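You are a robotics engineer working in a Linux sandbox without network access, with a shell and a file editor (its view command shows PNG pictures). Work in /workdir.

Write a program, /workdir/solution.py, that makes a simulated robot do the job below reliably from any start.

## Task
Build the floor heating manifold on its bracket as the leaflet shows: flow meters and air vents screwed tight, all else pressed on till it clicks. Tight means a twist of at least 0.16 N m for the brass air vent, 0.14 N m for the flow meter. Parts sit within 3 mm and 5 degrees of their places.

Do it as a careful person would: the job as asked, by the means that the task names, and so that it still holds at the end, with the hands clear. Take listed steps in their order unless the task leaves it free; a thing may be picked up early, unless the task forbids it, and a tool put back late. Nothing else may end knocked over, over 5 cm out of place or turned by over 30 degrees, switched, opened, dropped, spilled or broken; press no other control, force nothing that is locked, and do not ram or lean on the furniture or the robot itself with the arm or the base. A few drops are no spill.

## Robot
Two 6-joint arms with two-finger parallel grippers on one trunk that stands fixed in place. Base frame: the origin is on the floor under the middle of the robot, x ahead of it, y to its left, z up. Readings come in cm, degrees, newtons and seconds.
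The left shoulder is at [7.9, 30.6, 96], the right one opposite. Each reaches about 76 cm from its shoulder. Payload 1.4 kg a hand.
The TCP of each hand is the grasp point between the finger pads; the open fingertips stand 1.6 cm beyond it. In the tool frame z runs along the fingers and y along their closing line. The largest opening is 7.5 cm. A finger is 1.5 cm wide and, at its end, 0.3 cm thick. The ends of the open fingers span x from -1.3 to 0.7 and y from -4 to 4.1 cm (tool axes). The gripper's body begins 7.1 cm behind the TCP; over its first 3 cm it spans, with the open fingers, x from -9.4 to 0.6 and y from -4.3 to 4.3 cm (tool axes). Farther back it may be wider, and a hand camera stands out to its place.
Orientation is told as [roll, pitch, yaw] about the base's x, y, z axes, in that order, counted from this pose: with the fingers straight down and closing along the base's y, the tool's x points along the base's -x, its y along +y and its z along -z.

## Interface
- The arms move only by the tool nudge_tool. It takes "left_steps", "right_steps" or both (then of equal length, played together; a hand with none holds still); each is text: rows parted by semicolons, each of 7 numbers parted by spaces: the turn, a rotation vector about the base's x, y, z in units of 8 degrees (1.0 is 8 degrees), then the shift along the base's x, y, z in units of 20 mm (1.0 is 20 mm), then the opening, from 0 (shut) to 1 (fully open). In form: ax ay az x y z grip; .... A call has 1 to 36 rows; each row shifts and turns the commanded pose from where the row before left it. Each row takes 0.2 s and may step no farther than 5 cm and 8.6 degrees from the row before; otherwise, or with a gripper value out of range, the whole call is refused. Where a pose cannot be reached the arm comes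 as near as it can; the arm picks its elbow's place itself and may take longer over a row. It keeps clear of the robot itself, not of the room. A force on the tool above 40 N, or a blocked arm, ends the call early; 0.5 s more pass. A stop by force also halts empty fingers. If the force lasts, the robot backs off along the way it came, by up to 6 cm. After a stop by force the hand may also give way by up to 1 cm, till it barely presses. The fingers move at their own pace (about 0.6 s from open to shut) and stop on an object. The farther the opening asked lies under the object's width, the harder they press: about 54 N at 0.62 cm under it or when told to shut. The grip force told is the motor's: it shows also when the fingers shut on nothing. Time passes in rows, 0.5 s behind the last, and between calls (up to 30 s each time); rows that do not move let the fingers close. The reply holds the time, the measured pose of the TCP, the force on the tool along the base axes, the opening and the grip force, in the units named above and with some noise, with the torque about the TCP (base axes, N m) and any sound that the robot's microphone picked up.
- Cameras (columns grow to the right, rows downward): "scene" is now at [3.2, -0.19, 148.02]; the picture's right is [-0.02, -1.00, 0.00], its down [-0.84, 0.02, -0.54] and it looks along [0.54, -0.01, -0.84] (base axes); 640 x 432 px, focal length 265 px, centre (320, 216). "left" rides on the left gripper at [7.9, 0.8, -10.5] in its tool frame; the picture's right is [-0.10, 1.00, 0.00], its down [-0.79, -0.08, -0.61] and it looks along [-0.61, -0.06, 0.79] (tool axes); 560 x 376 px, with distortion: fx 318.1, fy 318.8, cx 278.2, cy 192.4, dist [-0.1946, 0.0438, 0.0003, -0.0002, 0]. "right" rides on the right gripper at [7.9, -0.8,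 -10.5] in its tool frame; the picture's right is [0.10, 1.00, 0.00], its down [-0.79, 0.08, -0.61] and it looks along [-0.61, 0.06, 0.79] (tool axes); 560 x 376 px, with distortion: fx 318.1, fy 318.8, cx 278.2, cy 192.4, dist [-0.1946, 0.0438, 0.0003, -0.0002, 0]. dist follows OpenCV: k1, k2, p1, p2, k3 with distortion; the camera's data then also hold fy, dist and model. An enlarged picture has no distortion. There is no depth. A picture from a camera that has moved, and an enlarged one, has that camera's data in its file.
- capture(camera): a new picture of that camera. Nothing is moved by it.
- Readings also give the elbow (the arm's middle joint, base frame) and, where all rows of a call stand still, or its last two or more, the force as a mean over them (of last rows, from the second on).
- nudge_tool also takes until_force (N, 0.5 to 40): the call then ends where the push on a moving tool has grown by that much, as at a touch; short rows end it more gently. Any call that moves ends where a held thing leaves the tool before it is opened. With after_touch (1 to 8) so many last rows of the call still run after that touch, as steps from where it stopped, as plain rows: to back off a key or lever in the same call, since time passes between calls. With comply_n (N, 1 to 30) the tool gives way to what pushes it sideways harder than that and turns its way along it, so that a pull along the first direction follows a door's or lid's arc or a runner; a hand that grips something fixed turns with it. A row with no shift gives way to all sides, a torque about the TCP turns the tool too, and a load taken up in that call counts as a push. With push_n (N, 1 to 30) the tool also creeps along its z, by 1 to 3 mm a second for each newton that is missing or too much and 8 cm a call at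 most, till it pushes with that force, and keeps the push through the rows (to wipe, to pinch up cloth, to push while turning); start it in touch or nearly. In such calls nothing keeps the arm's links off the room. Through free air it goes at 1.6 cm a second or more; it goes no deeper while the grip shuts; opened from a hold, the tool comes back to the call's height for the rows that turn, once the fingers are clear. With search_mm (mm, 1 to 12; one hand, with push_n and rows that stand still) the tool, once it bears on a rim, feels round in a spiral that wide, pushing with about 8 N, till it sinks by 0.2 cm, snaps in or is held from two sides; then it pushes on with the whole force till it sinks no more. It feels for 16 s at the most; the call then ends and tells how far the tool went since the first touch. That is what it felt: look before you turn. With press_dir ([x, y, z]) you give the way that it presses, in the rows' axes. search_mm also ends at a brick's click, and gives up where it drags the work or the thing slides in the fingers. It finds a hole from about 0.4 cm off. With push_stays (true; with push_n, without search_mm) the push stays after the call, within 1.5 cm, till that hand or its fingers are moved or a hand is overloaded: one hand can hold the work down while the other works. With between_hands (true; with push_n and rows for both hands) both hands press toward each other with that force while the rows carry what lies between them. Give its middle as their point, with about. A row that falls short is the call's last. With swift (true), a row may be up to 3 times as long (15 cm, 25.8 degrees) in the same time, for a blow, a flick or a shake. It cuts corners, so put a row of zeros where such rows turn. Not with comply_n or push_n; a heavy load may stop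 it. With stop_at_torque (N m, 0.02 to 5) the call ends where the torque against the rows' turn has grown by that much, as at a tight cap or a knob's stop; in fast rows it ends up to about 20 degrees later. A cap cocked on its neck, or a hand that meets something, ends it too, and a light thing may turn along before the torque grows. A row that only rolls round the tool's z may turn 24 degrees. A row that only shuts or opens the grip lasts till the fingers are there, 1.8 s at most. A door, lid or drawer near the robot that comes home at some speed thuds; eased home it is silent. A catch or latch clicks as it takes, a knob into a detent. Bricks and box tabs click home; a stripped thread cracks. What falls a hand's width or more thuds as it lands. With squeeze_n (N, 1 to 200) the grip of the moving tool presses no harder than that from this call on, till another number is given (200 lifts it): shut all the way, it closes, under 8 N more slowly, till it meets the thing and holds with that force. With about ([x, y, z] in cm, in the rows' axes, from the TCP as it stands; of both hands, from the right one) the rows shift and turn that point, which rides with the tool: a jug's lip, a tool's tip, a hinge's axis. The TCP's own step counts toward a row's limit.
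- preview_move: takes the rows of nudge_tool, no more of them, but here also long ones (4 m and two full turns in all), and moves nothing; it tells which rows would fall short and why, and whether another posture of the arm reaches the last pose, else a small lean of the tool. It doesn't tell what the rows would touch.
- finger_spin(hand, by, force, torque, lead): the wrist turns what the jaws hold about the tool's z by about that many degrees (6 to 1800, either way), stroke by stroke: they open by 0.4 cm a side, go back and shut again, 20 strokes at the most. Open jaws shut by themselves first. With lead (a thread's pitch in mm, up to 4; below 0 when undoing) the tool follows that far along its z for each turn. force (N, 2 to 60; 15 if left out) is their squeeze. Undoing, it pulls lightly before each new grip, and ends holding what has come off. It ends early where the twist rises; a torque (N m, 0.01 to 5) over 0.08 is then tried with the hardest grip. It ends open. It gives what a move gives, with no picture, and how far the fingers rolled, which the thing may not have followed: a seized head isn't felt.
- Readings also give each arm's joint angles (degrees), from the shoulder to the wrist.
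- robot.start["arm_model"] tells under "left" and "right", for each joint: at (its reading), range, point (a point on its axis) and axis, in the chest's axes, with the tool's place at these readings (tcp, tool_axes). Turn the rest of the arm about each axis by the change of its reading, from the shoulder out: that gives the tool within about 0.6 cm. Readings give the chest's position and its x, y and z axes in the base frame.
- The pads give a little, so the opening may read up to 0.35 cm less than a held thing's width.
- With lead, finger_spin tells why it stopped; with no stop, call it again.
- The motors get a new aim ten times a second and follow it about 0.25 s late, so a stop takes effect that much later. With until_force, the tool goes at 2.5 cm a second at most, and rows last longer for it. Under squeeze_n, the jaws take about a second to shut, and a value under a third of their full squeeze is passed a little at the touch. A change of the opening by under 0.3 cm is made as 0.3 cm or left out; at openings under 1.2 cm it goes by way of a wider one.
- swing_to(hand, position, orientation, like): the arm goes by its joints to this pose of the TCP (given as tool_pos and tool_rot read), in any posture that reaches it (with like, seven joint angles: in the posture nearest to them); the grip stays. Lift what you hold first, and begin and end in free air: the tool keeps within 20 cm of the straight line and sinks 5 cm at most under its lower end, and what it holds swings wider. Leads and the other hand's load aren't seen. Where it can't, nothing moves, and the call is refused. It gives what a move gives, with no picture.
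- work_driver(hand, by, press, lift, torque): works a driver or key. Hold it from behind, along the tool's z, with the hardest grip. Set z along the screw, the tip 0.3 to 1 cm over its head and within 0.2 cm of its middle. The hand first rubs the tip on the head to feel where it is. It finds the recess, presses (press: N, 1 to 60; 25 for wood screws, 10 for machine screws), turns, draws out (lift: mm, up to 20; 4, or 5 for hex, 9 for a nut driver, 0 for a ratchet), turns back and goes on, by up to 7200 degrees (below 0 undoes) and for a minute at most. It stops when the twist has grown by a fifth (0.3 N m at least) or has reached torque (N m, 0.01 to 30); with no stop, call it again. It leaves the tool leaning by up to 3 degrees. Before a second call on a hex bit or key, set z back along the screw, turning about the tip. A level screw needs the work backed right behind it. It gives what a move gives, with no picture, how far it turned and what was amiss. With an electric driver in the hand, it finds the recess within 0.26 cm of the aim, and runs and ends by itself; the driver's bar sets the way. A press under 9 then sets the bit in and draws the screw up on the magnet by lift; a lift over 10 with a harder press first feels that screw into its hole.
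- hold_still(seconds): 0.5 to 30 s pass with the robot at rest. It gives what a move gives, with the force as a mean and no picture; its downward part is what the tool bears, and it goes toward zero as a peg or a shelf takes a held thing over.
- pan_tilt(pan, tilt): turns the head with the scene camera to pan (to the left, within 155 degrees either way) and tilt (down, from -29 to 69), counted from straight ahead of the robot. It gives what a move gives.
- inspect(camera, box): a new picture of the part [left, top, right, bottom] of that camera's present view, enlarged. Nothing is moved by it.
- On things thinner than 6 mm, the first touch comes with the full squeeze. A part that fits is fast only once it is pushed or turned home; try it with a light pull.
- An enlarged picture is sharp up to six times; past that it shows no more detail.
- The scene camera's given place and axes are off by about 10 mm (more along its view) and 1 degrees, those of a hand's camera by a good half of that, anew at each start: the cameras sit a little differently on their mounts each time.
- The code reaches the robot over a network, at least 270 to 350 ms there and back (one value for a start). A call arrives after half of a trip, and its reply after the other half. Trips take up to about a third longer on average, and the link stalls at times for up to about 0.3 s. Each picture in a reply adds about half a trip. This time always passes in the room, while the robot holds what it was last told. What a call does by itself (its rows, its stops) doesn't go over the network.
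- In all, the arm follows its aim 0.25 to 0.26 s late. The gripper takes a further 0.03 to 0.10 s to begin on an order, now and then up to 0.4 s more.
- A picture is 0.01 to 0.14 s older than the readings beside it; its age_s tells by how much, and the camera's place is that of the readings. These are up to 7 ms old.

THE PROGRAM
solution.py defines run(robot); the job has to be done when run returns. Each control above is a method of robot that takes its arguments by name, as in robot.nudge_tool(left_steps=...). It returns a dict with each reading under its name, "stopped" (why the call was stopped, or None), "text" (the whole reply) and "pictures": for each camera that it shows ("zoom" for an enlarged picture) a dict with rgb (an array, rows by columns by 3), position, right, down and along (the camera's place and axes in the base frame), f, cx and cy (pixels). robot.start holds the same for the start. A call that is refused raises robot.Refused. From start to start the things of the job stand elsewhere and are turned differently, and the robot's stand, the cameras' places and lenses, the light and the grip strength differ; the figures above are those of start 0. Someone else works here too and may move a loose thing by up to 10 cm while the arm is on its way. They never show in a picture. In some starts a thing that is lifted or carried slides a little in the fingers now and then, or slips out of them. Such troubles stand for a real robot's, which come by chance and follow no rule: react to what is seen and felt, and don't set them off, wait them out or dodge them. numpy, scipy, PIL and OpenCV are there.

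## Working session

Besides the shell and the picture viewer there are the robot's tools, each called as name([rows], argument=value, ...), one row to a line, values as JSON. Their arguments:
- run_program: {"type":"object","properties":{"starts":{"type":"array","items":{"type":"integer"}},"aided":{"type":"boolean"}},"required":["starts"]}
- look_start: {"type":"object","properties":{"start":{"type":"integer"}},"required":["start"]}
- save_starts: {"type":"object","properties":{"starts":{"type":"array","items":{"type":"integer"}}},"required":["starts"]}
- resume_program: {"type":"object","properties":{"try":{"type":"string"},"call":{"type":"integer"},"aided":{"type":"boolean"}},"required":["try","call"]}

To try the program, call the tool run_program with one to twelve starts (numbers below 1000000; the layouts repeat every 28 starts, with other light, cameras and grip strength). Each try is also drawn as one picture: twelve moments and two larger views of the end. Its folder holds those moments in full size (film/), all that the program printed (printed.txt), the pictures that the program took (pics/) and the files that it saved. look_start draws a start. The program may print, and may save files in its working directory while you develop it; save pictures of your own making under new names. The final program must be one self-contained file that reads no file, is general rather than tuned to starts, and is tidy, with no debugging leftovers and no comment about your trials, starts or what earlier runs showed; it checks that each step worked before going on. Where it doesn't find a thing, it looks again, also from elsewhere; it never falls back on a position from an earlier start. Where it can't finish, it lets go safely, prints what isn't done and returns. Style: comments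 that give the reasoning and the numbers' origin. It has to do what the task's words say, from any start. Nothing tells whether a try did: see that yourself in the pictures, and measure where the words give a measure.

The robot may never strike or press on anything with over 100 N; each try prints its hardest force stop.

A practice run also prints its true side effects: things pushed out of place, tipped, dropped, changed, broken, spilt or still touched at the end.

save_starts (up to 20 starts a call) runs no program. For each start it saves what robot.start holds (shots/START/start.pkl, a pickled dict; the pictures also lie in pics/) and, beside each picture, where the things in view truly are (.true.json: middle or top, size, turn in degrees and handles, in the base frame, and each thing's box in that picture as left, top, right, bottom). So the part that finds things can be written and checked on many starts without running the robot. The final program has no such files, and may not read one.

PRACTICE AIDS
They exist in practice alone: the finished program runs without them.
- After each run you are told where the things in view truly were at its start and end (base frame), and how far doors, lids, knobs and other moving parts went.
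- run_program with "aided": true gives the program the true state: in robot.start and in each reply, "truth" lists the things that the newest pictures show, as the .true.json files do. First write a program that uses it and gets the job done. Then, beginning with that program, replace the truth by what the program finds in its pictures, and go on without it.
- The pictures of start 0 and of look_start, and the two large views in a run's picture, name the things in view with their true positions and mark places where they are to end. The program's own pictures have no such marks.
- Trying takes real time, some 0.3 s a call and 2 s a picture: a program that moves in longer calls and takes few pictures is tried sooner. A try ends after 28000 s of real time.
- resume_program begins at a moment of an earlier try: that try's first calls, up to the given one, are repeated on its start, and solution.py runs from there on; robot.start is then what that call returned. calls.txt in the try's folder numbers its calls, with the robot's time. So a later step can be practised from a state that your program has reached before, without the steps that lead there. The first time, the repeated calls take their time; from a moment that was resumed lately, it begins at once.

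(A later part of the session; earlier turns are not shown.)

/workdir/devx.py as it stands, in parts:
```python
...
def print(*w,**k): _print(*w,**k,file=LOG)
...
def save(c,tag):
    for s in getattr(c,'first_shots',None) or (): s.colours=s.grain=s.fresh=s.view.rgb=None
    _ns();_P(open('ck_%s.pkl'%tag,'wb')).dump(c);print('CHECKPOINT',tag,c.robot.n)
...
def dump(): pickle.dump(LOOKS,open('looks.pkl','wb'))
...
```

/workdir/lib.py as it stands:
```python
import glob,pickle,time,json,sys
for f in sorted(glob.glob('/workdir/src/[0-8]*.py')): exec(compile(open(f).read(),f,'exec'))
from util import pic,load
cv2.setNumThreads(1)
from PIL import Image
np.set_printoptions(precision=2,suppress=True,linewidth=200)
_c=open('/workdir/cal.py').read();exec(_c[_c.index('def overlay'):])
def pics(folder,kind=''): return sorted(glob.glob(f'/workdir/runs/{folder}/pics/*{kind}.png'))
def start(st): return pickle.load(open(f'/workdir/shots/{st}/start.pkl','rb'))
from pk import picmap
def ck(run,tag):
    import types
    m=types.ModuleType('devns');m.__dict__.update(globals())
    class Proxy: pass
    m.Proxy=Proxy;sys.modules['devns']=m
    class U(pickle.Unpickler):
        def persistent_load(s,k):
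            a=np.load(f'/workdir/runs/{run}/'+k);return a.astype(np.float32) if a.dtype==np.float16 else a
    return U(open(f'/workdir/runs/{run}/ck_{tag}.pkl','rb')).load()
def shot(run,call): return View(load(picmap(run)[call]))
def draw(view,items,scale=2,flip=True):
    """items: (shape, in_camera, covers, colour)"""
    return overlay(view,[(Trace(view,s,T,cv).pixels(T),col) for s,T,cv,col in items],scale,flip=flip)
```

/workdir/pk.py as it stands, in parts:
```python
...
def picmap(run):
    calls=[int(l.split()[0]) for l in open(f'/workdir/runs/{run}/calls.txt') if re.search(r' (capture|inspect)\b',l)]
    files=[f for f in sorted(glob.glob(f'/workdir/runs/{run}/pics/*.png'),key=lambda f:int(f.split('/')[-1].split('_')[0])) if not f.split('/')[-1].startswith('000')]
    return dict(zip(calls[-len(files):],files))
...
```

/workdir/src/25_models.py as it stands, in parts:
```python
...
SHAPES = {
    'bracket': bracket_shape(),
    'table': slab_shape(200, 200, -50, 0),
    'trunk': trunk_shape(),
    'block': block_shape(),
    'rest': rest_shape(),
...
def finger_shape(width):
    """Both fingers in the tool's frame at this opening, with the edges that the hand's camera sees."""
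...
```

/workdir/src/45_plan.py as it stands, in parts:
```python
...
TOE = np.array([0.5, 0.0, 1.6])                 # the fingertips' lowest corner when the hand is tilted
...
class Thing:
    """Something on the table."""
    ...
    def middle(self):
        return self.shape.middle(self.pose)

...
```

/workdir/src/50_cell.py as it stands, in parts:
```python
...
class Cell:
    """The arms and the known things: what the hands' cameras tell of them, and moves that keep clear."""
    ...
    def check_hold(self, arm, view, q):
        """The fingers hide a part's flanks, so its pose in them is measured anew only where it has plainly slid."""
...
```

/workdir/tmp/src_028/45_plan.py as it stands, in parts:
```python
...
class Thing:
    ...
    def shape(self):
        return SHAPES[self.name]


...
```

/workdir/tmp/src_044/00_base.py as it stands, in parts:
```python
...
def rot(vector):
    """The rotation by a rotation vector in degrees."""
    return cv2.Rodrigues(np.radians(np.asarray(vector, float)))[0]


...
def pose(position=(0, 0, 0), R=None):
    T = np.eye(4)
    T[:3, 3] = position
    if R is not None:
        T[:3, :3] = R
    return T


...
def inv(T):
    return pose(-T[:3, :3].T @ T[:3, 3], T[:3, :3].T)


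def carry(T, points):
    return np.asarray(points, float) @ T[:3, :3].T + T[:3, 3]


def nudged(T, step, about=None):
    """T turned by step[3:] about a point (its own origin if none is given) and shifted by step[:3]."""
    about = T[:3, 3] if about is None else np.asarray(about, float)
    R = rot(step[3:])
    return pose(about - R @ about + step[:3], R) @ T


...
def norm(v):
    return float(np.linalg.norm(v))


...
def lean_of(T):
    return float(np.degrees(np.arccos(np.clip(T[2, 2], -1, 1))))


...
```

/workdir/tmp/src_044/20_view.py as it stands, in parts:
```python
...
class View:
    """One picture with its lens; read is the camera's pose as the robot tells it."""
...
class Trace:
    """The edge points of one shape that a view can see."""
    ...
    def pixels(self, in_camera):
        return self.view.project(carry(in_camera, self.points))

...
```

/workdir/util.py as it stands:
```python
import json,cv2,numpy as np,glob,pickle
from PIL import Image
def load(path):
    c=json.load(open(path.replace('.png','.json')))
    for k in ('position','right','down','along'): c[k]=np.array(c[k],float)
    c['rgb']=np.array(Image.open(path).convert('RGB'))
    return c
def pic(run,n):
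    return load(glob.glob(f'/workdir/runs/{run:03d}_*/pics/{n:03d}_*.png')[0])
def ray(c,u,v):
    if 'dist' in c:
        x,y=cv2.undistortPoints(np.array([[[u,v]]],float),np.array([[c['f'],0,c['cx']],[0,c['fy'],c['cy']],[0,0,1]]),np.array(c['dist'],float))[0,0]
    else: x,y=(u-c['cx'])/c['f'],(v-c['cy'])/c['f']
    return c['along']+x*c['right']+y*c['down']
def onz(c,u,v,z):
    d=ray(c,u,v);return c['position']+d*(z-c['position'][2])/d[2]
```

View /workdir/tmp/m.png

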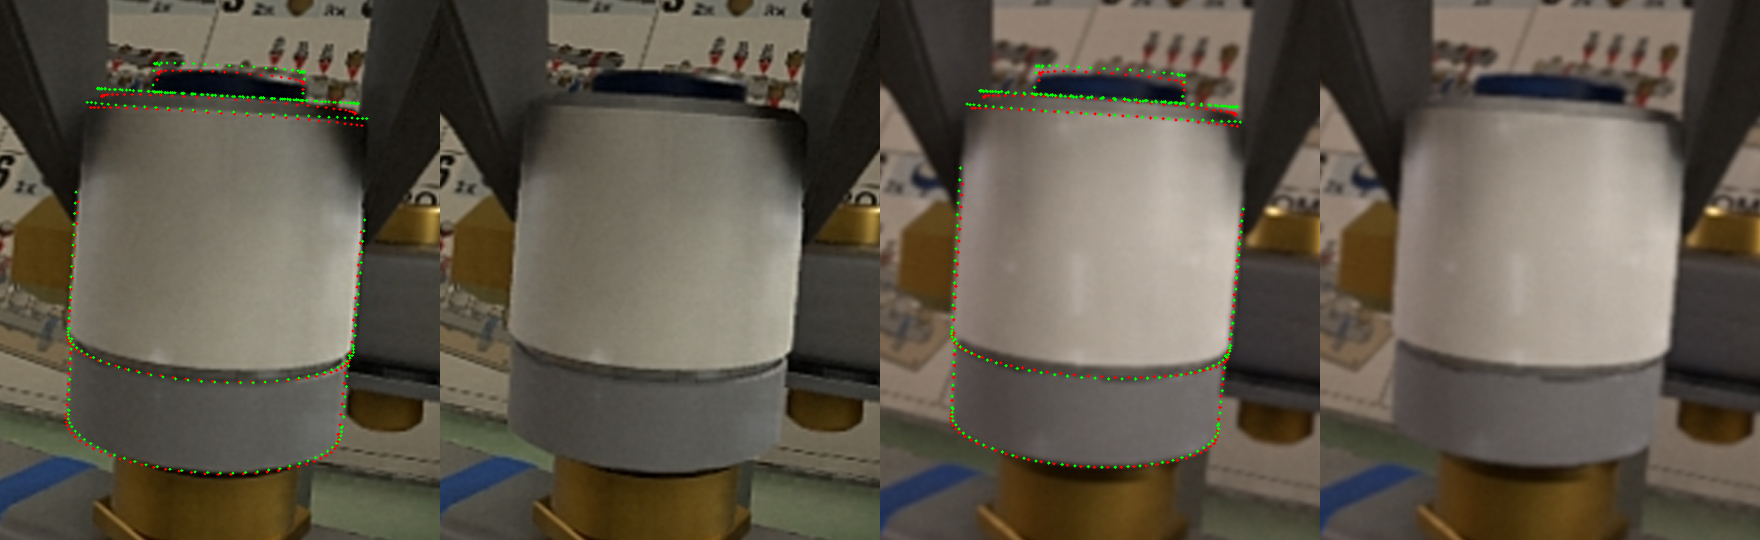

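```bash
cd /workdir && cat > t64.py <<'E'
# carries with truth -> tmp/carries.pkl
from lib import *
import re
N={'red bar':'red flow bar','blue bar':'blue return bar','collar':'red locking collar','air vent':'brass air vent','valve head':'white valve head'}
C=[]
for d in sorted(glob.glob('runs/03[37]_start*')+glob.glob('runs/04[56]_start*')):
    run=d[5:]
    try: L=pickle.load(open(d+'/looks.pkl','rb'))
    except Exception: continue
    cs=[t['centre'] for l in L[30:] for t in l['truth'] if t['name']=='blue return bar' and t['yaw']==-90]
    if not cs: continue
    log=open(d+'/log.txt').read()
    X={int(m[1]):np.array(m[2].split(),float) for m in re.finditer(r'\[(\d+) \d+\] +held \S+ \S+ SLID \[(.*?)\]',log)}
    H={int(m[1]) for m in re.finditer(r'\[(\d+) \d+\] +held ',log)};G=[int(m[1]) for m in re.finditer(r'\[(\d+) \d+\] +width ',log)]
    x0,y0=np.median(cs,0)[:2];x0=47.5 if x0<50 else 52.5;y0=-6.5 if y0<-4 else -1.5;m=picmap(run);by={}
    for l in L:
        if not l['held'] or not l['seen'] or l['call'] not in m or l['call'] not in H: continue
        name,hold=l['held'];W=pose([x0,y0,74])@inv(l['things'][0][1])
        T=W@l['seen'][0];mid=carry(T@hold,SHAPES[name].middle())
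        ts=sorted([t for t in l['truth'] if t['name']==N.get(name,name)],key=lambda t:norm(np.array(t['centre'])-mid))[:1]
        if ts and norm(np.array(ts[0]['centre'])-mid)<2.2:
            x=X.get(l['call'],np.zeros(6));before=inv(nudged(np.eye(4),x,TOE))@hold
            by.setdefault(max(g for g in G if g<l['call']),[]).append(dict(run=run,call=l['call'],file=m[l['call']],name=name,before=before,T=T,true=np.array(ts[0]['centre']),tilt=ts[0]['tilt'],mount=l['mount'],width=l['width'],give=l['give'],things=[(n,W@Q,f) for n,Q,f in l['things']]))
    C+=list(by.values())
pickle.dump(C,open('tmp/carries.pkl','wb'));print(len(C),sum(map(len,C)))
E
cat > t65.py <<'E'
from lib import *
from collections import defaultdict
import types
exec(open(sys.argv[2]).read() if len(sys.argv)>2 else '')
C=[c for c in pickle.load(open('tmp/carries.pkl','rb')) if any(k in c[0]['name'] for k in sys.argv[1].split(','))]
def one(c):
    cell=Cell.__new__(Cell);arm=types.SimpleNamespace(hold=c[0]['before'],held=Thing(c[0]['name'],np.eye(4)),mount=c[0]['mount']);out=[];notes=[]
    cell.note=lambda *w:notes.append(w)
    for r in c:
        cell.things=[Thing(n,P) for n,P,f in r['things']]
        for t,(n,P,f) in zip(cell.things,r['things']): t.fixed=f
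        arm.width=lambda:r['width'];arm.pose_at=lambda q:r['T'];h0=arm.hold
        cell.check_hold(arm,View(load(r['file'])),None)
        P=r['T']@arm.hold;H=rot([0,0,np.degrees(np.arctan2(r['T'][1,2],r['T'][0,2]))]);ln=lambda P:abs(min(lean_of(P),180-lean_of(P))-min(r['tilt'],180-r['tilt']))
        out.append((r,H.T@(carry(P,arm.held.shape.middle())-r['true']),ln(P),notes[-1],ln(r['T']@h0),H.T@(carry(r['T']@h0,arm.held.shape.middle())-r['true'])))
    return out
from multiprocessing import Pool
with Pool(2) as p: R=p.map(one,C)
E=defaultdict(list)
for o in sum(R,[]): E[o[0]['name']].append(o)
for n,os_ in E.items():
    e=np.array([o[1] for o in os_]);t=np.array([o[2] for o in os_])
    print(n,len(e),'slid',sum(o[3][3]=='SLID' for o in os_),'sup %.2f'%np.median([o[3][1] for o in os_]),'med',np.median(e,0),'mad',1.48*np.median(abs(e-np.median(e,0)),0),'|e|>.3:',(np.linalg.norm(e,axis=1)>.3).sum(),'tilt>2:',(t>2).sum(),'>3:',(t>3).sum())
    if os.environ.get('V'):
        for o in os_:
            if o[3][3]=='SLID': print('   ',o[0]['run'][1:3]+'.'+o[0]['run'][9:],o[0]['call'],'g' if o[0]['give'] else 'a','%.2f %.2f'%o[3][1:3],o[3][4][[0,2,4]],'tilt err %.1f->%.1f'%(o[4],o[2]),'pos %.2f->%.2f'%(norm(o[5]),norm(o[1])))
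E
sed -i 's/^import types/import types,os/' t65.py; export OMP_NUM_THREADS=1 OPENBLAS_NUM_THREADS=1; python t64.py; time V=1 timeout 550 python t65.py head,meter,vent,collar | cut -c1-150
```

```text
292 1172
flow meter 251 slid 67 sup 0.72 med [-0.04 -0.01 -0.03] mad [0.08 0.03 0.04] |e|>.3: 10 tilt>2: 30 >3: 14
    33.10 105 a 0.62 0.70 [0.11 0.19 1.54] tilt err 0.6->0.8 pos 0.15->0.12
    33.12 93 a 0.62 0.73 [0.   0.2  1.21] tilt err 0.5->1.7 pos 0.29->0.11
    33.12 210 a 0.48 0.73 [-0.02 -0.12  1.91] tilt err 0.1->2.1 pos 0.17->0.11
    33.12 219 g 0.61 0.69 [-0.11  0.1  -1.69] tilt err 3.0->1.3 pos 0.24->0.11
    33.12 327 g 0.72 0.80 [-0.04  0.11  2.54] tilt err 2.7->0.4 pos 0.29->0.13
    33.15 96 a 0.56 0.74 [-0.25  0.13  1.26] tilt err 0.2->1.1 pos 0.32->0.04
    33.15 227 a 0.56 0.69 [ 0.33 -0.07  6.48] tilt err 0.4->6.1 pos 0.13->0.10
    33.15 340 a 0.68 0.74 [-0.03  0.17  1.67] tilt err 0.7->1.1 pos 0.20->0.03
    33.16 95 a 0.49 0.77 [-0.13 -0.18  0.69] tilt err 0.5->0.2 pos 0.30->0.09
    33.16 196 a 0.69 0.74 [ 0.1  -0.08  1.74] tilt err 0.6->1.1 pos 0.05->0.03
    33.4 100 a 0.57 0.73 [-0.16  0.12  1.98] tilt err 1.4->0.5 pos 0.33->0.16
    33.4 215 g 0.71 0.79 [-0.09  0.16  0.24] tilt err 0.5->0.3 pos 0.18->0.04
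    33.4 325 a 0.54 0.78 [-0.13 -0.06  0.99] tilt err 0.2->1.1 pos 0.19->0.07
    33.5 107 a 0.70 0.79 [-0.05 -0.   -2.42] tilt err 4.5->2.9 pos 0.11->0.09
    33.5 212 a 0.52 0.73 [0.15 0.06 0.55] tilt err 0.4->0.8 pos 0.23->0.16
    33.5 333 a 0.48 0.66 [-0.01 -0.24  3.93] tilt err 0.3->3.7 pos 0.24->0.16
    33.5 340 g 0.71 0.78 [-0.04  0.14  0.43] tilt err 0.6->1.1 pos 0.22->0.07
    33.7 103 a 0.59 0.79 [-0.14  0.07  1.09] tilt err 0.7->0.4 pos 0.16->0.11
    33.8 96 a 0.60 0.77 [-0.09 -0.16  2.12] tilt err 1.5->0.6 pos 0.16->0.13
    33.8 108 g 0.79 0.84 [ 0.05 -0.02  2.12] tilt err 0.3->2.4 pos 0.13->0.15
    33.8 212 a 0.60 0.77 [0.17 0.   2.02] tilt err 0.2->1.9 pos 0.15->0.13
    33.8 319 a 0.61 0.69 [ 0.3  -0.14  3.95] tilt err 0.6->3.4 pos 0.16->0.16
    33.8 324 g 0.68 0.78 [-0.12  0.19 -1.21] tilt err 2.2->0.9 pos 0.19->0.03
    33.9 99 a 0.65 0.75 [-0.09  0.24  0.62] tilt err 0.5->0.1 pos 0.27->0.07
    33.9 209 a 0.58 0.71 [-0.15  0.15  1.33] tilt err 0.2->1.5 pos 0.34->0.14
    33.9 217 g 0.69 0.77 [0.04 0.08 1.76] tilt err 1.4->0.4 pos 0.11->0.05
    33.9 331 a 0.55 0.75 [-0.31  0.08 -2.66] tilt err 0.3->2.7 pos 0.26->0.08
    33.9 338 a 0.68 0.73 [-0.06  0.16  0.99] tilt err 0.6->0.4 pos 0.10->0.26
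    33.9 341 g 0.65 0.75 [-0.04  0.29  2.46] tilt err 1.2->1.3 pos 0.14->0.41
    37.28 198 a 0.46 0.77 [ 0.22  0.32 -1.14] tilt err 0.8->0.0 pos 0.37->0.07
    37.28 318 a 0.66 0.72 [-0.03  0.08  1.34] tilt err 0.2->1.2 pos 0.16->0.06
    37.28 458 a 0.67 0.76 [-0.18  0.19 -1.85] tilt err 0.9->0.9 pos 0.06->0.14
    37.29 133 a 0.60 0.71 [-0.    0.23  1.38] tilt err 0.1->1.5 pos 0.18->0.06
    37.29 146 g 0.65 0.74 [ 0.    0.1  -0.49] tilt err 0.9->0.1 pos 0.06->0.09
    37.29 286 g 0.58 0.68 [-0.05 -0.06  0.99] tilt err 0.8->0.3 pos 0.31->0.32
    37.29 292 g 0.61 0.70 [-0.21  0.42 -4.21] tilt err 5.2->1.1 pos 0.45->0.07
    37.29 685 a 0.58 0.66 [-0.16  0.11 -1.73] tilt err 1.8->0.0 pos 0.12->0.15
    37.31 228 g 0.75 0.81 [-0.08  0.13  1.12] tilt err 0.6->0.1 pos 0.16->0.08
    37.31 328 a 0.71 0.78 [ 0.13 -0.15  0.75] tilt err 0.6->1.3 pos 0.06->0.19
    37.34 111 a 0.60 0.77 [-0.04 -0.12  1.46] tilt err 0.1->1.5 pos 0.15->0.14
    37.34 217 a 0.55 0.81 [-0.22 -0.02  2.01] tilt err 0.1->1.9 pos 0.30->0.09
    37.36 121 a 0.57 0.76 [0.16 0.06 1.12] tilt err 0.3->0.7 pos 0.14->0.04
    37.36 393 a 0.34 0.63 [-0.32 -0.47  0.62] tilt err 1.6->0.9 pos 0.62->0.29
    37.36 419 a 0.66 0.72 [-0.15  0.28 -2.41] tilt err 3.6->1.3 pos 0.24->0.04
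    37.36 430 g 0.71 0.80 [-0.09 -0.02  0.21] tilt err 0.5->0.5 pos 0.18->0.10
    37.39 269 a 0.70 0.77 [ 0.21 -0.08  1.31] tilt err 0.1->1.2 pos 0.11->0.09
    37.39 403 a 0.70 0.76 [ 0.01 -0.09  0.2 ] tilt err 1.4->0.8 pos 0.24->0.16
    37.41 113 a 0.61 0.79 [-0.01 -0.15  3.04] tilt err 0.8->1.9 pos 0.26->0.11
    37.41 119 a 0.75 0.80 [-0.07  0.04 -0.92] tilt err 1.4->1.6 pos 0.13->0.13
    37.41 238 g 0.79 0.85 [ 0.02 -0.05  2.18] tilt err 1.6->0.6 pos 0.14->0.09
    37.41 333 a 0.46 0.82 [-0.29  0.03  1.11] tilt err 0.2->1.3 pos 0.36->0.07
    37.42 139 a 0.70 0.75 [-0.05  0.04  1.22] tilt err 0.5->0.7 pos 0.18->0.10
    37.42 141 a 0.68 0.77 [-0.1   0.09 -1.62] tilt err 0.6->0.7 pos 0.06->0.11
    37.42 268 a 0.67 0.78 [ 0.02 -0.05  2.94] tilt err 0.5->2.4 pos 0.17->0.11
    37.42 270 a 0.70 0.75 [-0.09  0.08 -1.11] tilt err 2.8->1.7 pos 0.10->0.06
    37.42 308 a 0.56 0.72 [ 0.15 -0.07 -0.48] tilt err 3.7->3.2 pos 0.25->0.37
    37.42 323 g 0.57 0.76 [-0.08  0.24  1.98] tilt err 0.8->2.5 pos 0.42->0.12
    37.42 441 g 0.67 0.75 [-0.06  0.09  1.76] tilt err 1.5->0.5 pos 0.15->0.06
    37.44 108 a 0.48 0.72 [-0.1  -0.13  1.51] tilt err 0.7->0.7 pos 0.22->0.07
    37.44 111 g 0.69 0.74 [-0.    0.02 -1.29] tilt err 2.5->2.6 pos 0.05->0.06
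    37.44 113 g 0.65 0.73 [-0.14 -0.02 -0.9 ] tilt err 3.4->3.4 pos 0.26->0.17
    37.44 117 g 0.67 0.78 [-0.02  0.2   0.54] tilt err 1.7->2.0 pos 0.24->0.08
    37.44 328 g 0.71 0.80 [-0.03  0.18  1.7 ] tilt err 1.3->0.5 pos 0.17->0.06
    37.45 192 a 0.48 0.71 [-0.31  0.3  -2.2 ] tilt err 0.2->2.3 pos 0.37->0.14
    37.45 200 g 0.58 0.67 [ 0.04  0.01 -1.32] tilt err 0.9->0.9 pos 0.09->0.05
    37.45 204 g 0.51 0.68 [ 0.05 -0.02  0.91] tilt err 3.1->1.4 pos 0.11->0.08
    37.45 477 g 0.62 0.75 [-0.09  0.1   1.57] tilt err 2.2->0.7 pos 0.21->0.07
air vent 208 slid 80 sup 0.66 med [-0.08  0.   -0.07] mad [0.07 0.04 0.08] |e|>.3: 61 tilt>2: 43 >3: 11
    33.10 430 a 0.69 0.79 [0.1  0.02 2.95] tilt err 0.5->3.0 pos 0.04->0.08
    33.10 525 a 0.64 0.74 [0.14 0.06 2.54] tilt err 0.4->2.1 pos 0.14->0.14
    33.10 536 g 0.63 0.74 [-0.01 -0.01  2.19] tilt err 0.5->1.7 pos 0.13->0.09
    33.12 418 a 0.65 0.73 [ 0.14 -0.12 -0.1 ] tilt err 0.2->0.5 pos 0.07->0.14
    33.12 423 g 0.69 0.77 [0.04 0.13 1.81] tilt err 0.4->1.6 pos 0.14->0.10
    33.12 427 g 0.59 0.66 [ 0.09 -0.09  1.83] tilt err 0.3->2.1 pos 0.14->0.23
    33.12 513 a 0.51 0.71 [-0.04 -0.07  1.76] tilt err 0.3->1.4 pos 0.15->0.08
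    33.12 522 g 0.59 0.75 [-0.05  0.03  1.36] tilt err 0.7->2.1 pos 0.15->0.10
    33.15 440 a 0.63 0.71 [0.04 0.04 2.58] tilt err 0.5->1.8 pos 0.13->0.09
    33.15 443 g 0.69 0.74 [0.01 0.   0.96] tilt err 0.1->0.9 pos 0.08->0.08
    33.15 537 a 0.44 0.75 [-0.2  -0.12 -0.44] tilt err 0.3->0.2 pos 0.30->0.16
    33.16 429 a 0.67 0.72 [0.04 0.04 1.48] tilt err 0.3->1.6 pos 0.18->0.17
    33.16 537 g 0.72 0.79 [-0.1   0.11 -0.16] tilt err 0.2->0.2 pos 0.19->0.05
    33.16 541 g 0.56 0.77 [-0.08 -0.02 -1.24] tilt err 2.9->1.5 pos 0.13->0.08
    33.4 433 a 0.43 0.73 [-0.37 -0.08  1.24] tilt err 0.3->1.3 pos 0.50->0.11
    33.5 437 a 0.71 0.77 [-0.04  0.06  1.8 ] tilt err 0.2->2.0 pos 0.19->0.11
    33.5 547 g 0.61 0.73 [-0.07  0.03  1.61] tilt err 0.3->1.5 pos 0.18->0.10
    33.7 425 a 0.49 0.75 [0.2  0.06 1.7 ] tilt err 0.3->1.7 pos 0.18->0.02
    33.7 521 a 0.68 0.73 [0.01 0.03 1.83] tilt err 0.3->2.1 pos 0.09->0.07
    33.7 530 g 0.59 0.69 [-0.02  0.07  0.54] tilt err 0.3->0.4 pos 0.08->0.08
    33.8 422 a 0.71 0.78 [0.04 0.01 1.68] tilt err 0.2->1.8 pos 0.07->0.10
    33.8 427 g 0.73 0.79 [0.09 0.02 1.79] tilt err 0.5->1.3 pos 0.02->0.07
    33.8 519 a 0.74 0.79 [-0.06 -0.11 -0.1 ] tilt err 0.2->0.2 pos 0.17->0.14
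    33.9 540 a 0.68 0.73 [0.07 0.02 1.93] tilt err 0.5->1.3 pos 0.07->0.10
    33.9 551 g 0.55 0.73 [ 0.12 -0.16  3.56] tilt err 1.8->3.3 pos 0.18->0.23
    37.28 576 a 0.65 0.72 [-0.04  0.06  1.68] tilt err 0.3->1.4 pos 0.16->0.09
    37.28 581 g 0.57 0.66 [0.08 0.12 1.18] tilt err 0.1->1.0 pos 0.09->0.06
    37.28 585 g 0.58 0.65 [ 0.06 -0.11  0.86] tilt err 0.2->0.8 pos 0.10->0.12
    37.28 727 a 0.60 0.77 [ 0.26 -0.13  2.88] tilt err 0.1->3.0 pos 0.20->0.40
    37.28 736 g 0.42 0.78 [-0.   -0.23  1.46] tilt err 0.8->0.6 pos 0.29->0.38
    37.28 740 g 0.56 0.79 [-0.08 -0.04  1.57] tilt err 0.7->2.3 pos 0.40->0.31
    37.29 419 a 0.63 0.72 [0.05 0.08 2.45] tilt err 0.3->2.0 pos 0.09->0.09
    37.29 425 g 0.62 0.73 [ 0.13 -0.02  2.13] tilt err 0.1->2.1 pos 0.05->0.13
    37.29 429 g 0.59 0.68 [ 0.08 -0.11  1.88] tilt err 1.7->0.7 pos 0.18->0.21
    37.29 543 a 0.56 0.71 [-0.04 -0.15 -0.07] tilt err 0.1->0.0 pos 0.11->0.23
    37.29 577 g 0.55 0.74 [ 0.01 -0.11  2.28] tilt err 1.7->0.6 pos 0.19->0.11
    37.31 450 a 0.61 0.68 [-0.04  0.14 -3.45] tilt err 0.4->2.5 pos 0.27->0.23
    37.31 452 a 0.63 0.71 [-0.17  0.08  3.07] tilt err 2.9->0.0 pos 0.24->0.05
    37.31 459 g 0.60 0.72 [ 0.14 -0.01  1.43] tilt err 0.9->0.7 pos 0.08->0.08
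    37.31 596 a 0.57 0.62 [ 0.01 -0.1   0.09] tilt err 0.2->0.0 pos 0.77->0.73
    37.31 606 g 0.58 0.63 [ 0.13 -0.09  1.67] tilt err 1.1->2.8 pos 0.91->1.00
    37.31 611 a 0.61 0.70 [ 0.12 -0.14  2.47] tilt err 2.3->4.7 pos 1.05->1.11
    37.31 616 a 0.61 0.71 [-0.17  0.08 -1.71] tilt err 5.5->3.7 pos 1.18->1.05
    37.31 621 a 0.56 0.63 [ 0.22 -0.07 -1.88] tilt err 1.9->0.1 pos 1.02->1.26
    37.31 633 g 0.58 0.65 [-0.   -0.27 -3.15] tilt err 1.6->1.5 pos 1.26->1.33
    37.31 685 g 0.36 0.61 [ 0.2  -0.04  0.57] tilt err 2.6->2.8 pos 0.80->0.92
    37.31 691 a 0.53 0.60 [-0.13  0.08 -1.3 ] tilt err 2.8->1.6 pos 0.92->0.88
    37.31 710 g 0.53 0.59 [ 0.13 -0.08  1.38] tilt err 1.8->1.9 pos 0.87->0.90
    37.31 713 a 0.55 0.64 [ 0.15 -0.18 -0.19] tilt err 2.3->2.9 pos 0.94->1.00
    37.31 739 g 0.52 0.57 [ 0.05  0.03 -0.61] tilt err 4.9->4.3 pos 0.83->0.89
    37.31 742 a 0.53 0.61 [-0.15  0.15 -0.61] tilt err 3.3->2.8 pos 0.90->0.90
    37.31 763 g 0.50 0.57 [ 0.18 -0.15  1.18] tilt err 3.0->3.1 pos 1.00->1.00
    37.31 766 a 0.52 0.58 [ 0.16 -0.18  0.07] tilt err 3.1->2.8 pos 0.97->1.02
    37.31 789 g 0.38 0.53 [-0.01 -0.13  0.06] tilt err 0.6->0.5 pos 0.96->0.88
    37.34 427 a 0.72 0.80 [ 0.11 -0.04  1.59] tilt err 0.1->1.7 pos 0.07->0.11
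    37.34 432 g 0.79 0.84 [0.03 0.01 1.91] tilt err 0.1->2.0 pos 0.10->0.09
    37.36 544 a 0.44 0.79 [-0.13 -0.08  0.57] tilt err 0.3->0.2 pos 0.22->0.14
    37.36 547 g 0.66 0.75 [0.06 0.11 0.28] tilt err 0.2->0.5 pos 0.17->0.10
    37.36 738 a 0.58 0.69 [0.09 0.08 0.95] tilt err 0.7->0.3 pos 0.06->0.10
    37.36 745 g 0.51 0.69 [ 0.06  0.05 -0.85] tilt err 2.5->1.4 pos 0.08->0.12
    37.39 598 a 0.65 0.75 [0.12 0.05 1.45] tilt err 0.8->0.4 pos 0.09->0.08
    37.39 611 g 0.63 0.73 [ 0.04 -0.01  2.66] tilt err 1.3->1.4 pos 0.13->0.13
    37.41 458 a 0.51 0.75 [-0.15 -0.06  0.81] tilt err 0.6->0.0 pos 0.21->0.03
    37.41 461 g 0.69 0.75 [0.07 0.01 1.72] tilt err 0.3->1.9 pos 0.08->0.10
    37.41 465 g 0.65 0.72 [-0.01 -0.05  0.67] tilt err 2.0->0.7 pos 0.12->0.08
    37.41 557 g 0.67 0.80 [0.1  0.04 2.22] tilt err 2.1->0.2 pos 0.08->0.10
    37.42 543 a 0.75 0.80 [ 0.04 -0.02  1.48] tilt err 0.0->1.5 pos 0.09->0.10
    37.42 548 g 0.74 0.79 [ 0.04 -0.02  1.68] tilt err 0.4->0.3 pos 0.03->0.04
    37.42 652 a 0.65 0.72 [0.12 0.   1.81] tilt err 0.4->2.2 pos 0.04->0.09
    37.42 657 g 0.65 0.76 [ 0.1  -0.07  3.5 ] tilt err 0.5->2.0 pos 0.09->0.16
    37.42 659 g 0.73 0.79 [ 0.04 -0.05  1.96] tilt err 0.8->2.6 pos 0.10->0.12
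    37.42 663 g 0.66 0.78 [ 0.02 -0.1   2.75] tilt err 0.2->2.9 pos 0.19->0.14
    37.44 430 a 0.65 0.71 [ 0.11 -0.02  2.57] tilt err 0.2->2.5 pos 0.03->0.06
    37.44 439 g 0.54 0.67 [-0.02 -0.01  1.87] tilt err 0.5->2.2 pos 0.17->0.12
    37.44 560 a 0.36 0.75 [ 0.01 -0.13  8.96] tilt err 10.8->1.9 pos 0.12->0.16
    37.44 591 g 0.73 0.85 [-0.03 -0.01  1.11] tilt err 0.4->1.0 pos 0.08->0.09
    37.45 623 g 0.66 0.77 [0.16 0.08 3.24] tilt err 1.3->1.9 pos 0.09->0.11
    37.45 627 g 0.53 0.72 [ 0.11 -0.18  2.3 ] tilt err 1.3->1.9 pos 0.16->0.28
    37.45 720 a 0.62 0.75 [ 0.   -0.07  1.84] tilt err 0.4->1.5 pos 0.16->0.11
    37.45 730 g 0.55 0.75 [ 0.03 -0.1   2.04] tilt err 1.6->0.8 pos 0.14->0.15
collar 241 slid 64 sup 0.70 med [-0.23 -0.03  0.04] mad [0.14 0.05 0.06] |e|>.3: 98 tilt>2: 21 >3: 11
    33.10 620 a 0.68 0.75 [ 0.14 -0.23 -0.53] tilt err 0.5->1.0 pos 0.17->0.44
    33.10 623 a 0.74 0.81 [ 0.12 -0.2   2.39] tilt err 0.6->1.8 pos 0.42->0.64
    33.10 695 a 0.49 0.78 [ 0.01 -0.09  2.82] tilt err 0.2->3.0 pos 0.21->0.21
    33.10 699 a 0.72 0.80 [-0.04 -0.12 -3.45] tilt err 2.4->0.1 pos 0.25->0.34
    33.12 606 a 0.55 0.71 [ 0.08 -0.01  2.44] tilt err 0.7->1.8 pos 0.08->0.08
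    33.12 612 a 0.60 0.66 [ 0.01 -0.01 -0.9 ] tilt err 1.4->1.6 pos 0.05->0.05
    33.12 642 a 0.74 0.80 [0.01 0.02 1.29] tilt err 0.6->0.1 pos 0.21->0.18
    33.12 645 g 0.73 0.78 [ 0.06 -0.12 -0.54] tilt err 0.0->0.4 pos 0.21->0.34
    33.12 673 a 0.52 0.65 [ 0.23 -0.23  1.79] tilt err 0.6->1.1 pos 0.12->0.25
    33.12 675 a 0.64 0.76 [ 0.14 -0.18  0.94] tilt err 2.3->3.2 pos 0.25->0.46
    33.12 678 g 0.66 0.74 [ 0.02 -0.11 -1.85] tilt err 2.9->1.4 pos 0.46->0.56
    33.15 638 a 0.56 0.74 [ 0.17 -0.34  0.25] tilt err 0.5->0.8 pos 0.11->0.48
    33.15 641 a 0.76 0.82 [ 0.09 -0.13  0.56] tilt err 0.6->1.2 pos 0.46->0.61
    33.15 711 a 0.62 0.69 [ 0.15 -0.15 -0.15] tilt err 0.2->0.3 pos 0.13->0.33
    33.15 719 g 0.66 0.74 [ 0.14 -0.21  0.54] tilt err 0.1->0.3 pos 0.34->0.58
    33.16 627 a 0.64 0.70 [ 0.1  -0.17 -0.27] tilt err 0.5->0.7 pos 0.08->0.27
    33.16 698 a 0.69 0.74 [ 0.05 -0.17  1.96] tilt err 0.3->1.7 pos 0.49->0.64
    33.5 635 a 0.67 0.81 [ 0.11 -0.17 -0.65] tilt err 0.2->0.8 pos 0.12->0.30
    33.5 639 a 0.76 0.83 [ 0.11 -0.2   2.1 ] tilt err 1.1->1.1 pos 0.37->0.59
    33.5 704 a 0.68 0.73 [ 0.1  -0.17 -0.11] tilt err 0.2->0.2 pos 0.18->0.38
    33.7 614 a 0.67 0.73 [0.02 0.02 0.63] tilt err 0.2->0.4 pos 0.23->0.22
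    33.7 680 a 0.67 0.73 [ 0.05 -0.14  0.16] tilt err 0.3->0.6 pos 0.26->0.41
    33.8 614 a 0.66 0.72 [ 0.11 -0.12 -0.05] tilt err 0.5->0.5 pos 0.05->0.22
    33.8 649 a 0.74 0.84 [-0.1   0.16  0.57] tilt err 0.5->1.0 pos 0.62->0.43
    33.9 673 a 0.49 0.69 [ 0.06 -0.15 -1.14] tilt err 0.1->0.8 pos 0.00->0.19
    33.9 678 a 0.59 0.65 [ 0.02 -0.03 -0.17] tilt err 1.3->1.5 pos 0.18->0.22
    33.9 680 a 0.67 0.73 [-0.02  0.03 -0.02] tilt err 1.3->1.3 pos 0.19->0.16
    33.9 683 g 0.59 0.72 [ 0.07 -0.1   0.54] tilt err 1.3->0.8 pos 0.16->0.24
    37.28 825 a 0.54 0.76 [ 0.25 -0.37  2.14] tilt err 0.2->2.4 pos 0.11->0.54
    37.28 903 a 0.52 0.62 [ 0.23 -0.41  2.49] tilt err 0.3->2.8 pos 0.17->0.61
    37.28 906 a 0.62 0.70 [ 0.08 -0.05 -2.22] tilt err 2.3->0.8 pos 0.55->0.66
    37.28 909 g 0.61 0.67 [ 0.01 -0.05  3.13] tilt err 0.4->2.2 pos 0.68->0.71
    37.29 820 a 0.63 0.72 [ 0.05 -0.1  -0.55] tilt err 0.2->0.8 pos 0.11->0.22
    37.29 919 a 0.53 0.64 [ 0.07 -0.09  0.74] tilt err 1.6->1.2 pos 0.16->0.11
    37.29 924 g 0.54 0.67 [ 0.18 -0.41 -2.29] tilt err 0.8->0.8 pos 0.12->0.46
    37.31 1024 a 0.73 0.82 [-0.14  0.16 -0.16] tilt err 10.0->9.9 pos 0.66->0.45
    37.31 1045 a 0.59 0.71 [-0.07  0.14 -0.59] tilt err 0.7->0.2 pos 0.29->0.16
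    37.34 642 a 0.44 0.77 [ 0.05 -0.28 -0.22] tilt err 0.4->0.6 pos 0.09->0.32
    37.34 677 a 0.66 0.73 [ 0.08 -0.17 -0.94] tilt err 0.3->0.7 pos 0.02->0.23
    37.34 715 a 0.62 0.70 [ 0.07 -0.09  0.73] tilt err 0.3->1.0 pos 0.07->0.19
    37.36 829 a 0.66 0.78 [ 0.23 -0.43  1.82] tilt err 0.2->1.6 pos 0.15->0.62
    37.36 898 a 0.69 0.75 [ 0.04 -0.11 -0.45] tilt err 0.3->0.2 pos 0.25->0.36
    37.36 905 g 0.66 0.73 [ 0.11 -0.15  0.94] tilt err 0.3->0.7 pos 0.35->0.53
    37.39 756 g 0.68 0.75 [ 0.09 -0.25 -1.43] tilt err 0.3->1.7 pos 0.17->0.43
    37.41 670 a 0.32 0.67 [ 0.12 -0.08  6.77] tilt err 7.7->1.0 pos 0.15->0.22
    37.41 675 a 0.43 0.76 [-0.17  0.16 -2.57] tilt err 1.6->3.8 pos 0.33->0.56
    37.41 697 a 0.20 0.72 [ 0.18 -1.27  2.26] tilt err 23.0->21.5 pos 0.39->0.95
    37.41 707 a 0.61 0.77 [-0.08 -0.2   0.9 ] tilt err 23.5->24.4 pos 0.85->1.05
    37.41 743 a 0.76 0.83 [ 0.01 -0.05 -0.73] tilt err 1.7->1.0 pos 0.17->0.22
    37.41 786 g 0.67 0.76 [ 0.11 -0.17  0.4 ] tilt err 0.5->0.1 pos 0.21->0.40
    37.42 812 a 0.52 0.71 [ 0.29 -0.46 -1.42] tilt err 0.7->0.7 pos 0.19->0.74
    37.42 816 a 0.72 0.83 [ 0.01 -0.06  2.26] tilt err 0.7->1.1 pos 0.77->0.80
    37.42 858 g 0.64 0.70 [ 0.11 -0.18 -0.62] tilt err 0.5->0.3 pos 0.03->0.25
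    37.42 889 a 0.65 0.70 [ 0.1  -0.14 -0.6 ] tilt err 0.3->0.4 pos 0.14->0.32
    37.42 892 g 0.69 0.75 [ 0.09 -0.14  1.21] tilt err 0.6->0.4 pos 0.38->0.52
    37.44 786 g 0.62 0.68 [ 0.   -0.15 -0.96] tilt err 0.1->0.8 pos 0.19->0.31
    37.44 841 a 0.64 0.69 [ 0.1  -0.16 -0.13] tilt err 2.0->2.2 pos 0.29->0.48
    37.45 817 a 0.66 0.72 [ 0.09 -0.12 -0.45] tilt err 0.1->0.6 pos 0.12->0.27
    37.45 829 a 0.67 0.80 [ 0.18 -0.29  2.1 ] tilt err 0.8->1.4 pos 0.28->0.61
    37.45 836 g 0.68 0.73 [-0.08  0.15 -1.6 ] tilt err 1.1->0.4 pos 0.63->0.48
    37.45 862 a 0.54 0.70 [ 0.15 -0.24 -0.33] tilt err 0.0->0.5 pos 0.07->0.29
    37.45 865 a 0.66 0.74 [ 0.12 -0.16  0.76] tilt err 0.1->0.3 pos 0.24->0.44
    37.45 899 a 0.58 0.73 [ 0.05 -0.03  1.08] tilt err 0.3->0.7 pos 0.13->0.17
    37.45 908 g 0.62 0.68 [-0.08  0.12  0.03] tilt err 1.4->1.4 pos 0.19->0.11
valve head 220 slid 35 sup 0.77 med [-0.09 -0.01  0.04] mad [0.12 0.03 0.09] |e|>.3: 13 tilt>2: 53 >3: 15
    33.10 757 a 0.69 0.80 [ 0.07 -0.3  -2.58] tilt err 0.6->2.0 pos 0.07->0.26
    33.10 787 a 0.72 0.78 [ 0.02 -0.24 -2.6 ] tilt err 0.2->2.5 pos 0.07->0.27
    33.12 703 a 0.73 0.81 [ 0.02 -0.23 -2.94] tilt err 0.7->1.9 pos 0.11->0.29
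    33.12 729 a 0.72 0.81 [ 0.04 -0.22 -2.62] tilt err 0.7->1.9 pos 0.10->0.29
    33.12 778 g 0.72 0.77 [ 0.01 -0.18 -3.14] tilt err 0.6->3.7 pos 0.11->0.19
    33.15 776 g 0.71 0.79 [-0.01 -0.11 -3.11] tilt err 1.8->1.0 pos 0.13->0.19
    33.16 785 g 0.74 0.79 [ 0.   -0.19 -2.12] tilt err 0.4->2.5 pos 0.04->0.14
    33.16 794 g 0.71 0.78 [-0.02 -0.01 -2.25] tilt err 0.5->2.7 pos 0.21->0.20
    33.4 735 a 0.73 0.80 [-0.01 -0.23 -3.54] tilt err 0.2->3.4 pos 0.05->0.24
    33.4 764 a 0.73 0.80 [-0.02 -0.21 -2.59] tilt err 0.5->2.2 pos 0.07->0.25
    33.4 801 g 0.70 0.79 [ 0.01 -0.24 -2.1 ] tilt err 1.8->3.8 pos 0.06->0.20
    33.5 768 g 0.79 0.86 [-0.03 -0.19 -2.29] tilt err 0.5->1.4 pos 0.03->0.18
    33.7 716 a 0.67 0.75 [ 0.09 -0.17 -0.83] tilt err 0.4->1.2 pos 0.08->0.11
    33.7 751 g 0.74 0.85 [-0.02 -0.19 -4.4 ] tilt err 1.5->2.1 pos 0.06->0.19
    33.7 800 g 0.71 0.78 [ 0.03 -0.14  0.49] tilt err 0.8->0.5 pos 0.04->0.12
    33.9 741 a 0.72 0.78 [ 0.01 -0.25 -3.07] tilt err 0.5->1.6 pos 0.08->0.30
    33.9 778 a 0.73 0.79 [-0.02 -0.18 -2.29] tilt err 0.2->2.1 pos 0.06->0.19
    33.9 810 a 0.69 0.78 [ 0.01 -0.23 -3.34] tilt err 0.8->2.2 pos 0.05->0.24
    37.28 964 a 0.66 0.78 [-0.03 -0.25 -3.95] tilt err 0.4->4.3 pos 0.09->0.26
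    37.29 952 a 0.69 0.76 [ 0.   -0.25 -2.31] tilt err 0.2->2.5 pos 0.09->0.19
    37.31 1134 a 0.74 0.81 [ 0.08 -0.2  -1.15] tilt err 0.5->0.5 pos 0.11->0.13
    37.34 748 a 0.73 0.79 [ 0.02 -0.19 -2.61] tilt err 0.3->1.1 pos 0.05->0.20
    37.34 781 g 0.72 0.77 [ 0.03 -0.21 -2.51] tilt err 0.2->2.6 pos 0.02->0.18
    37.36 932 g 0.72 0.77 [-0.   -0.19 -2.41] tilt err 0.1->2.4 pos 0.08->0.23
    37.39 942 a 0.65 0.85 [ 0.07 -0.03 -3.24] tilt err 1.8->1.1 pos 0.18->0.14
    37.41 1007 g 0.79 0.85 [-0.04 -0.17 -3.26] tilt err 0.8->2.4 pos 0.06->0.20
    37.41 1035 a 0.64 0.75 [ 0.08  0.03 -0.55] tilt err 0.8->0.5 pos 0.07->0.04
    37.42 929 g 0.76 0.82 [-0.02 -0.13 -2.97] tilt err 0.6->1.7 pos 0.14->0.24
    37.44 898 a 0.68 0.75 [-0.01 -0.18 -1.08] tilt err 0.3->1.3 pos 0.04->0.20
    37.44 929 a 0.79 0.86 [-0.01 -0.18 -1.78] tilt err 0.5->2.0 pos 0.07->0.22
    37.44 979 g 0.72 0.77 [-0.02 -0.14 -3.4 ] tilt err 1.8->1.5 pos 0.15->0.23
    37.45 993 a 0.75 0.81 [ 0.01 -0.28 -2.97] tilt err 0.6->2.3 pos 0.07->0.21
    37.45 1025 a 0.74 0.81 [-0.04 -0.18 -3.92] tilt err 0.4->3.5 pos 0.07->0.20
    45.12 100 a 0.74 0.80 [ 0.   -0.22 -3.12] tilt err 0.7->1.9 pos 0.13->0.31
    45.12 135 a 0.69 0.76 [ 0.01 -0.24 -2.94] tilt err 0.6->1.6 pos 0.17->0.37
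red thermometer 85 slid 26 sup 0.80 med [ 0.07 -0.   -0.01] mad [0.1  0.04 0.05] |e|>.3: 14 tilt>2: 7 >3: 6
    33.10 848 a 0.62 0.80 [ 0.16 -0.05 -1.24] tilt err 1.3->0.1 pos 0.12->0.07
    33.12 810 g 0.64 0.70 [ 0.12 -0.1  -0.8 ] tilt err 0.5->1.2 pos 0.03->0.17
    33.12 830 a 0.77 0.92 [ 0.09 -0.02 -0.64] tilt err 0.3->0.7 pos 0.10->0.03
    33.15 830 a 0.67 0.80 [0.08 0.08 0.59] tilt err 0.4->0.8 pos 0.10->0.07
    33.16 831 g 0.80 0.85 [ 0.03 -0.1  -0.67] tilt err 0.2->0.5 pos 0.08->0.03
    33.16 857 a 0.43 0.76 [ 0.01 -0.07 -1.76] tilt err 3.7->1.5 pos 1.03->1.06
    33.16 880 g 0.31 0.54 [-0.24 -0.16  1.8 ] tilt err 40.8->41.8 pos 0.50->0.23
    33.16 892 a 0.48 0.55 [-0.1  -0.16  1.96] tilt err 12.0->10.1 pos 0.29->0.14
    33.4 858 a 0.66 0.87 [ 0.1  -0.01 -0.7 ] tilt err 0.9->0.1 pos 0.14->0.05
    33.5 819 a 0.72 0.79 [0.09 0.06 0.64] tilt err 0.2->0.5 pos 0.10->0.13
    33.5 821 a 0.74 0.80 [-0.05 -0.04 -1.88] tilt err 0.6->0.6 pos 0.13->0.14
    33.5 846 a 0.85 0.90 [ 0.05  0.03 -0.85] tilt err 0.4->0.7 pos 0.10->0.07
    33.9 850 a 0.38 0.80 [0.54 0.19 3.01] tilt err 0.7->2.0 pos 0.60->0.32
    37.28 1251 a 0.69 0.77 [ 0.1  -0.02  1.24] tilt err 0.4->1.6 pos 0.10->0.04
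    37.29 1060 a 0.43 0.63 [ 0.09  0.1  -1.32] tilt err 0.9->0.5 pos 2.01->2.06
    37.29 1079 g 0.29 0.54 [ 0.29  0.22 -0.11] tilt err 2.3->2.9 pos 1.79->1.86
    37.31 1455 g 0.81 0.86 [ 0.05 -0.04 -0.9 ] tilt err 0.3->1.2 pos 0.21->0.16
    37.36 1122 a 0.45 0.83 [ 0.2   0.07 -0.47] tilt err 0.4->0.8 pos 0.23->0.07
    37.39 1023 a 0.78 0.89 [ 0.07 -0.1  -0.77] tilt err 0.8->0.0 pos 0.34->0.21
    37.41 1070 a 0.74 0.81 [0.17 0.05 3.89] tilt err 0.2->4.1 pos 0.37->0.33
    37.41 1075 a 0.79 0.84 [ 0.   -0.23 -4.28] tilt err 3.6->0.8 pos 0.29->0.12
    37.42 1045 a 0.48 0.71 [-0.18  0.32 -1.51] tilt err 2.7->1.1 pos 0.88->0.50
    37.42 1048 a 0.70 0.83 [-0.21  0.3  -1.25] tilt err 0.1->0.9 pos 0.46->0.09
    37.42 1051 g 0.82 0.89 [-0.09  0.17  0.71] tilt err 0.9->0.1 pos 0.11->0.13
    37.42 1082 g 0.57 0.68 [-0.18  0.02  1.56] tilt err 0.5->2.0 pos 0.29->0.38
    37.45 1057 a 0.65 0.79 [-0.01 -0.02  0.34] tilt err 0.6->0.5 pos 0.16->0.19
blue thermometer 55 slid 12 sup 0.78 med [ 0.05  0.01 -0.02] mad [0.09 0.03 0.05] |e|>.3: 1 tilt>2: 1 >3: 1
    33.10 884 a 0.61 0.74 [0.13 0.08 2.05] tilt err 0.8->1.2 pos 0.05->0.15
    33.10 887 g 0.77 0.86 [ 0.05 -0.27 -3.26] tilt err 0.5->0.9 pos 0.19->0.19
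    33.12 873 g 0.71 0.78 [ 0.06 -0.12 -0.61] tilt err 0.4->0.8 pos 0.08->0.13
    33.16 953 g 0.84 0.91 [ 0.07 -0.11 -0.62] tilt err 0.2->0.9 pos 0.03->0.11
    33.4 890 a 0.77 0.85 [ 0.03  0.01 -1.18] tilt err 0.3->0.8 pos 0.09->0.09
    33.7 855 a 0.74 0.86 [ 0.06 -0.03 -1.13] tilt err 0.6->0.6 pos 0.16->0.10
    33.9 882 a 0.75 0.84 [-0.04  0.08  0.88] tilt err 0.5->0.3 pos 0.04->0.09
    37.28 1279 a 0.72 0.77 [ 0.16 -0.12  0.54] tilt err 0.3->0.7 pos 0.18->0.04
    37.31 1483 a 0.78 0.87 [ 0.12 -0.16 -0.77] tilt err 0.4->0.4 pos 0.18->0.03
    37.39 1079 a 0.65 0.79 [ 0.14 -0.01 -1.65] tilt err 0.4->1.2 pos 0.15->0.05
    37.44 1063 g 0.67 0.74 [0.17 0.03 3.6 ] tilt err 0.6->3.3 pos 0.08->0.12
    37.45 1116 a 0.66 0.77 [-0.06  0.14 -1.49] tilt err 0.8->0.4 pos 0.08->0.22
real	0m58.218s
user	1m41.836s
sys	0m7.038s
```

```bash
cd /workdir && cat > t66.py <<'E'
from lib import *
import os
exec(open(os.environ['V']).read() if 'V' in os.environ else '')
C=pickle.load(open('tmp/carries.pkl','rb'));R={(r['run'][1:3]+'.'+r['run'][9:],r['call']):r for c in C for r in c}
cols=[]
for a in sys.argv[1:]:
    r=R[a.split('/')[0],int(a.split('/')[1])];v=View(load(r['file']));S=SHAPES[r['name']];P=inv(r['mount'])@r['before'];cv=[(finger_shape(r['width']),inv(r['mount']),0.1)]
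    px=Trace(v,S,P,cv,2.5).pixels(P);lo=(px.min(0)-14).astype(int).clip(0);hi=(px.max(0)+14).astype(int);k=6;col=[]
    for d in (1,0):
        im=cv2.resize(np.clip(v.rgb*1.35,0,255).astype(np.uint8),None,fx=k,fy=k,interpolation=cv2.INTER_CUBIC)
        for p in px[:len(px)*d]: cv2.circle(im,tuple(((p+.5)*k).astype(int)),2,(0,255,0),-1)
        im=im[lo[1]*k:hi[1]*k,lo[0]*k:hi[0]*k][::-1,::-1];s=min(440/im.shape[1],420/im.shape[0]);im=cv2.resize(im,None,fx=s,fy=s,interpolation=cv2.INTER_AREA);o=np.zeros((420,440,3),np.uint8);o[:im.shape[0],:im.shape[1]]=im[:420,:440];col.append(o)
    cols.append(np.vstack(col))
Image.fromarray(np.hstack(cols)).save('tmp/m.png')
E
OMP_NUM_THREADS=1 python t66.py 33.15/638 37.28/825 33.10/430 37.44/430
```

```text
(no output)
```

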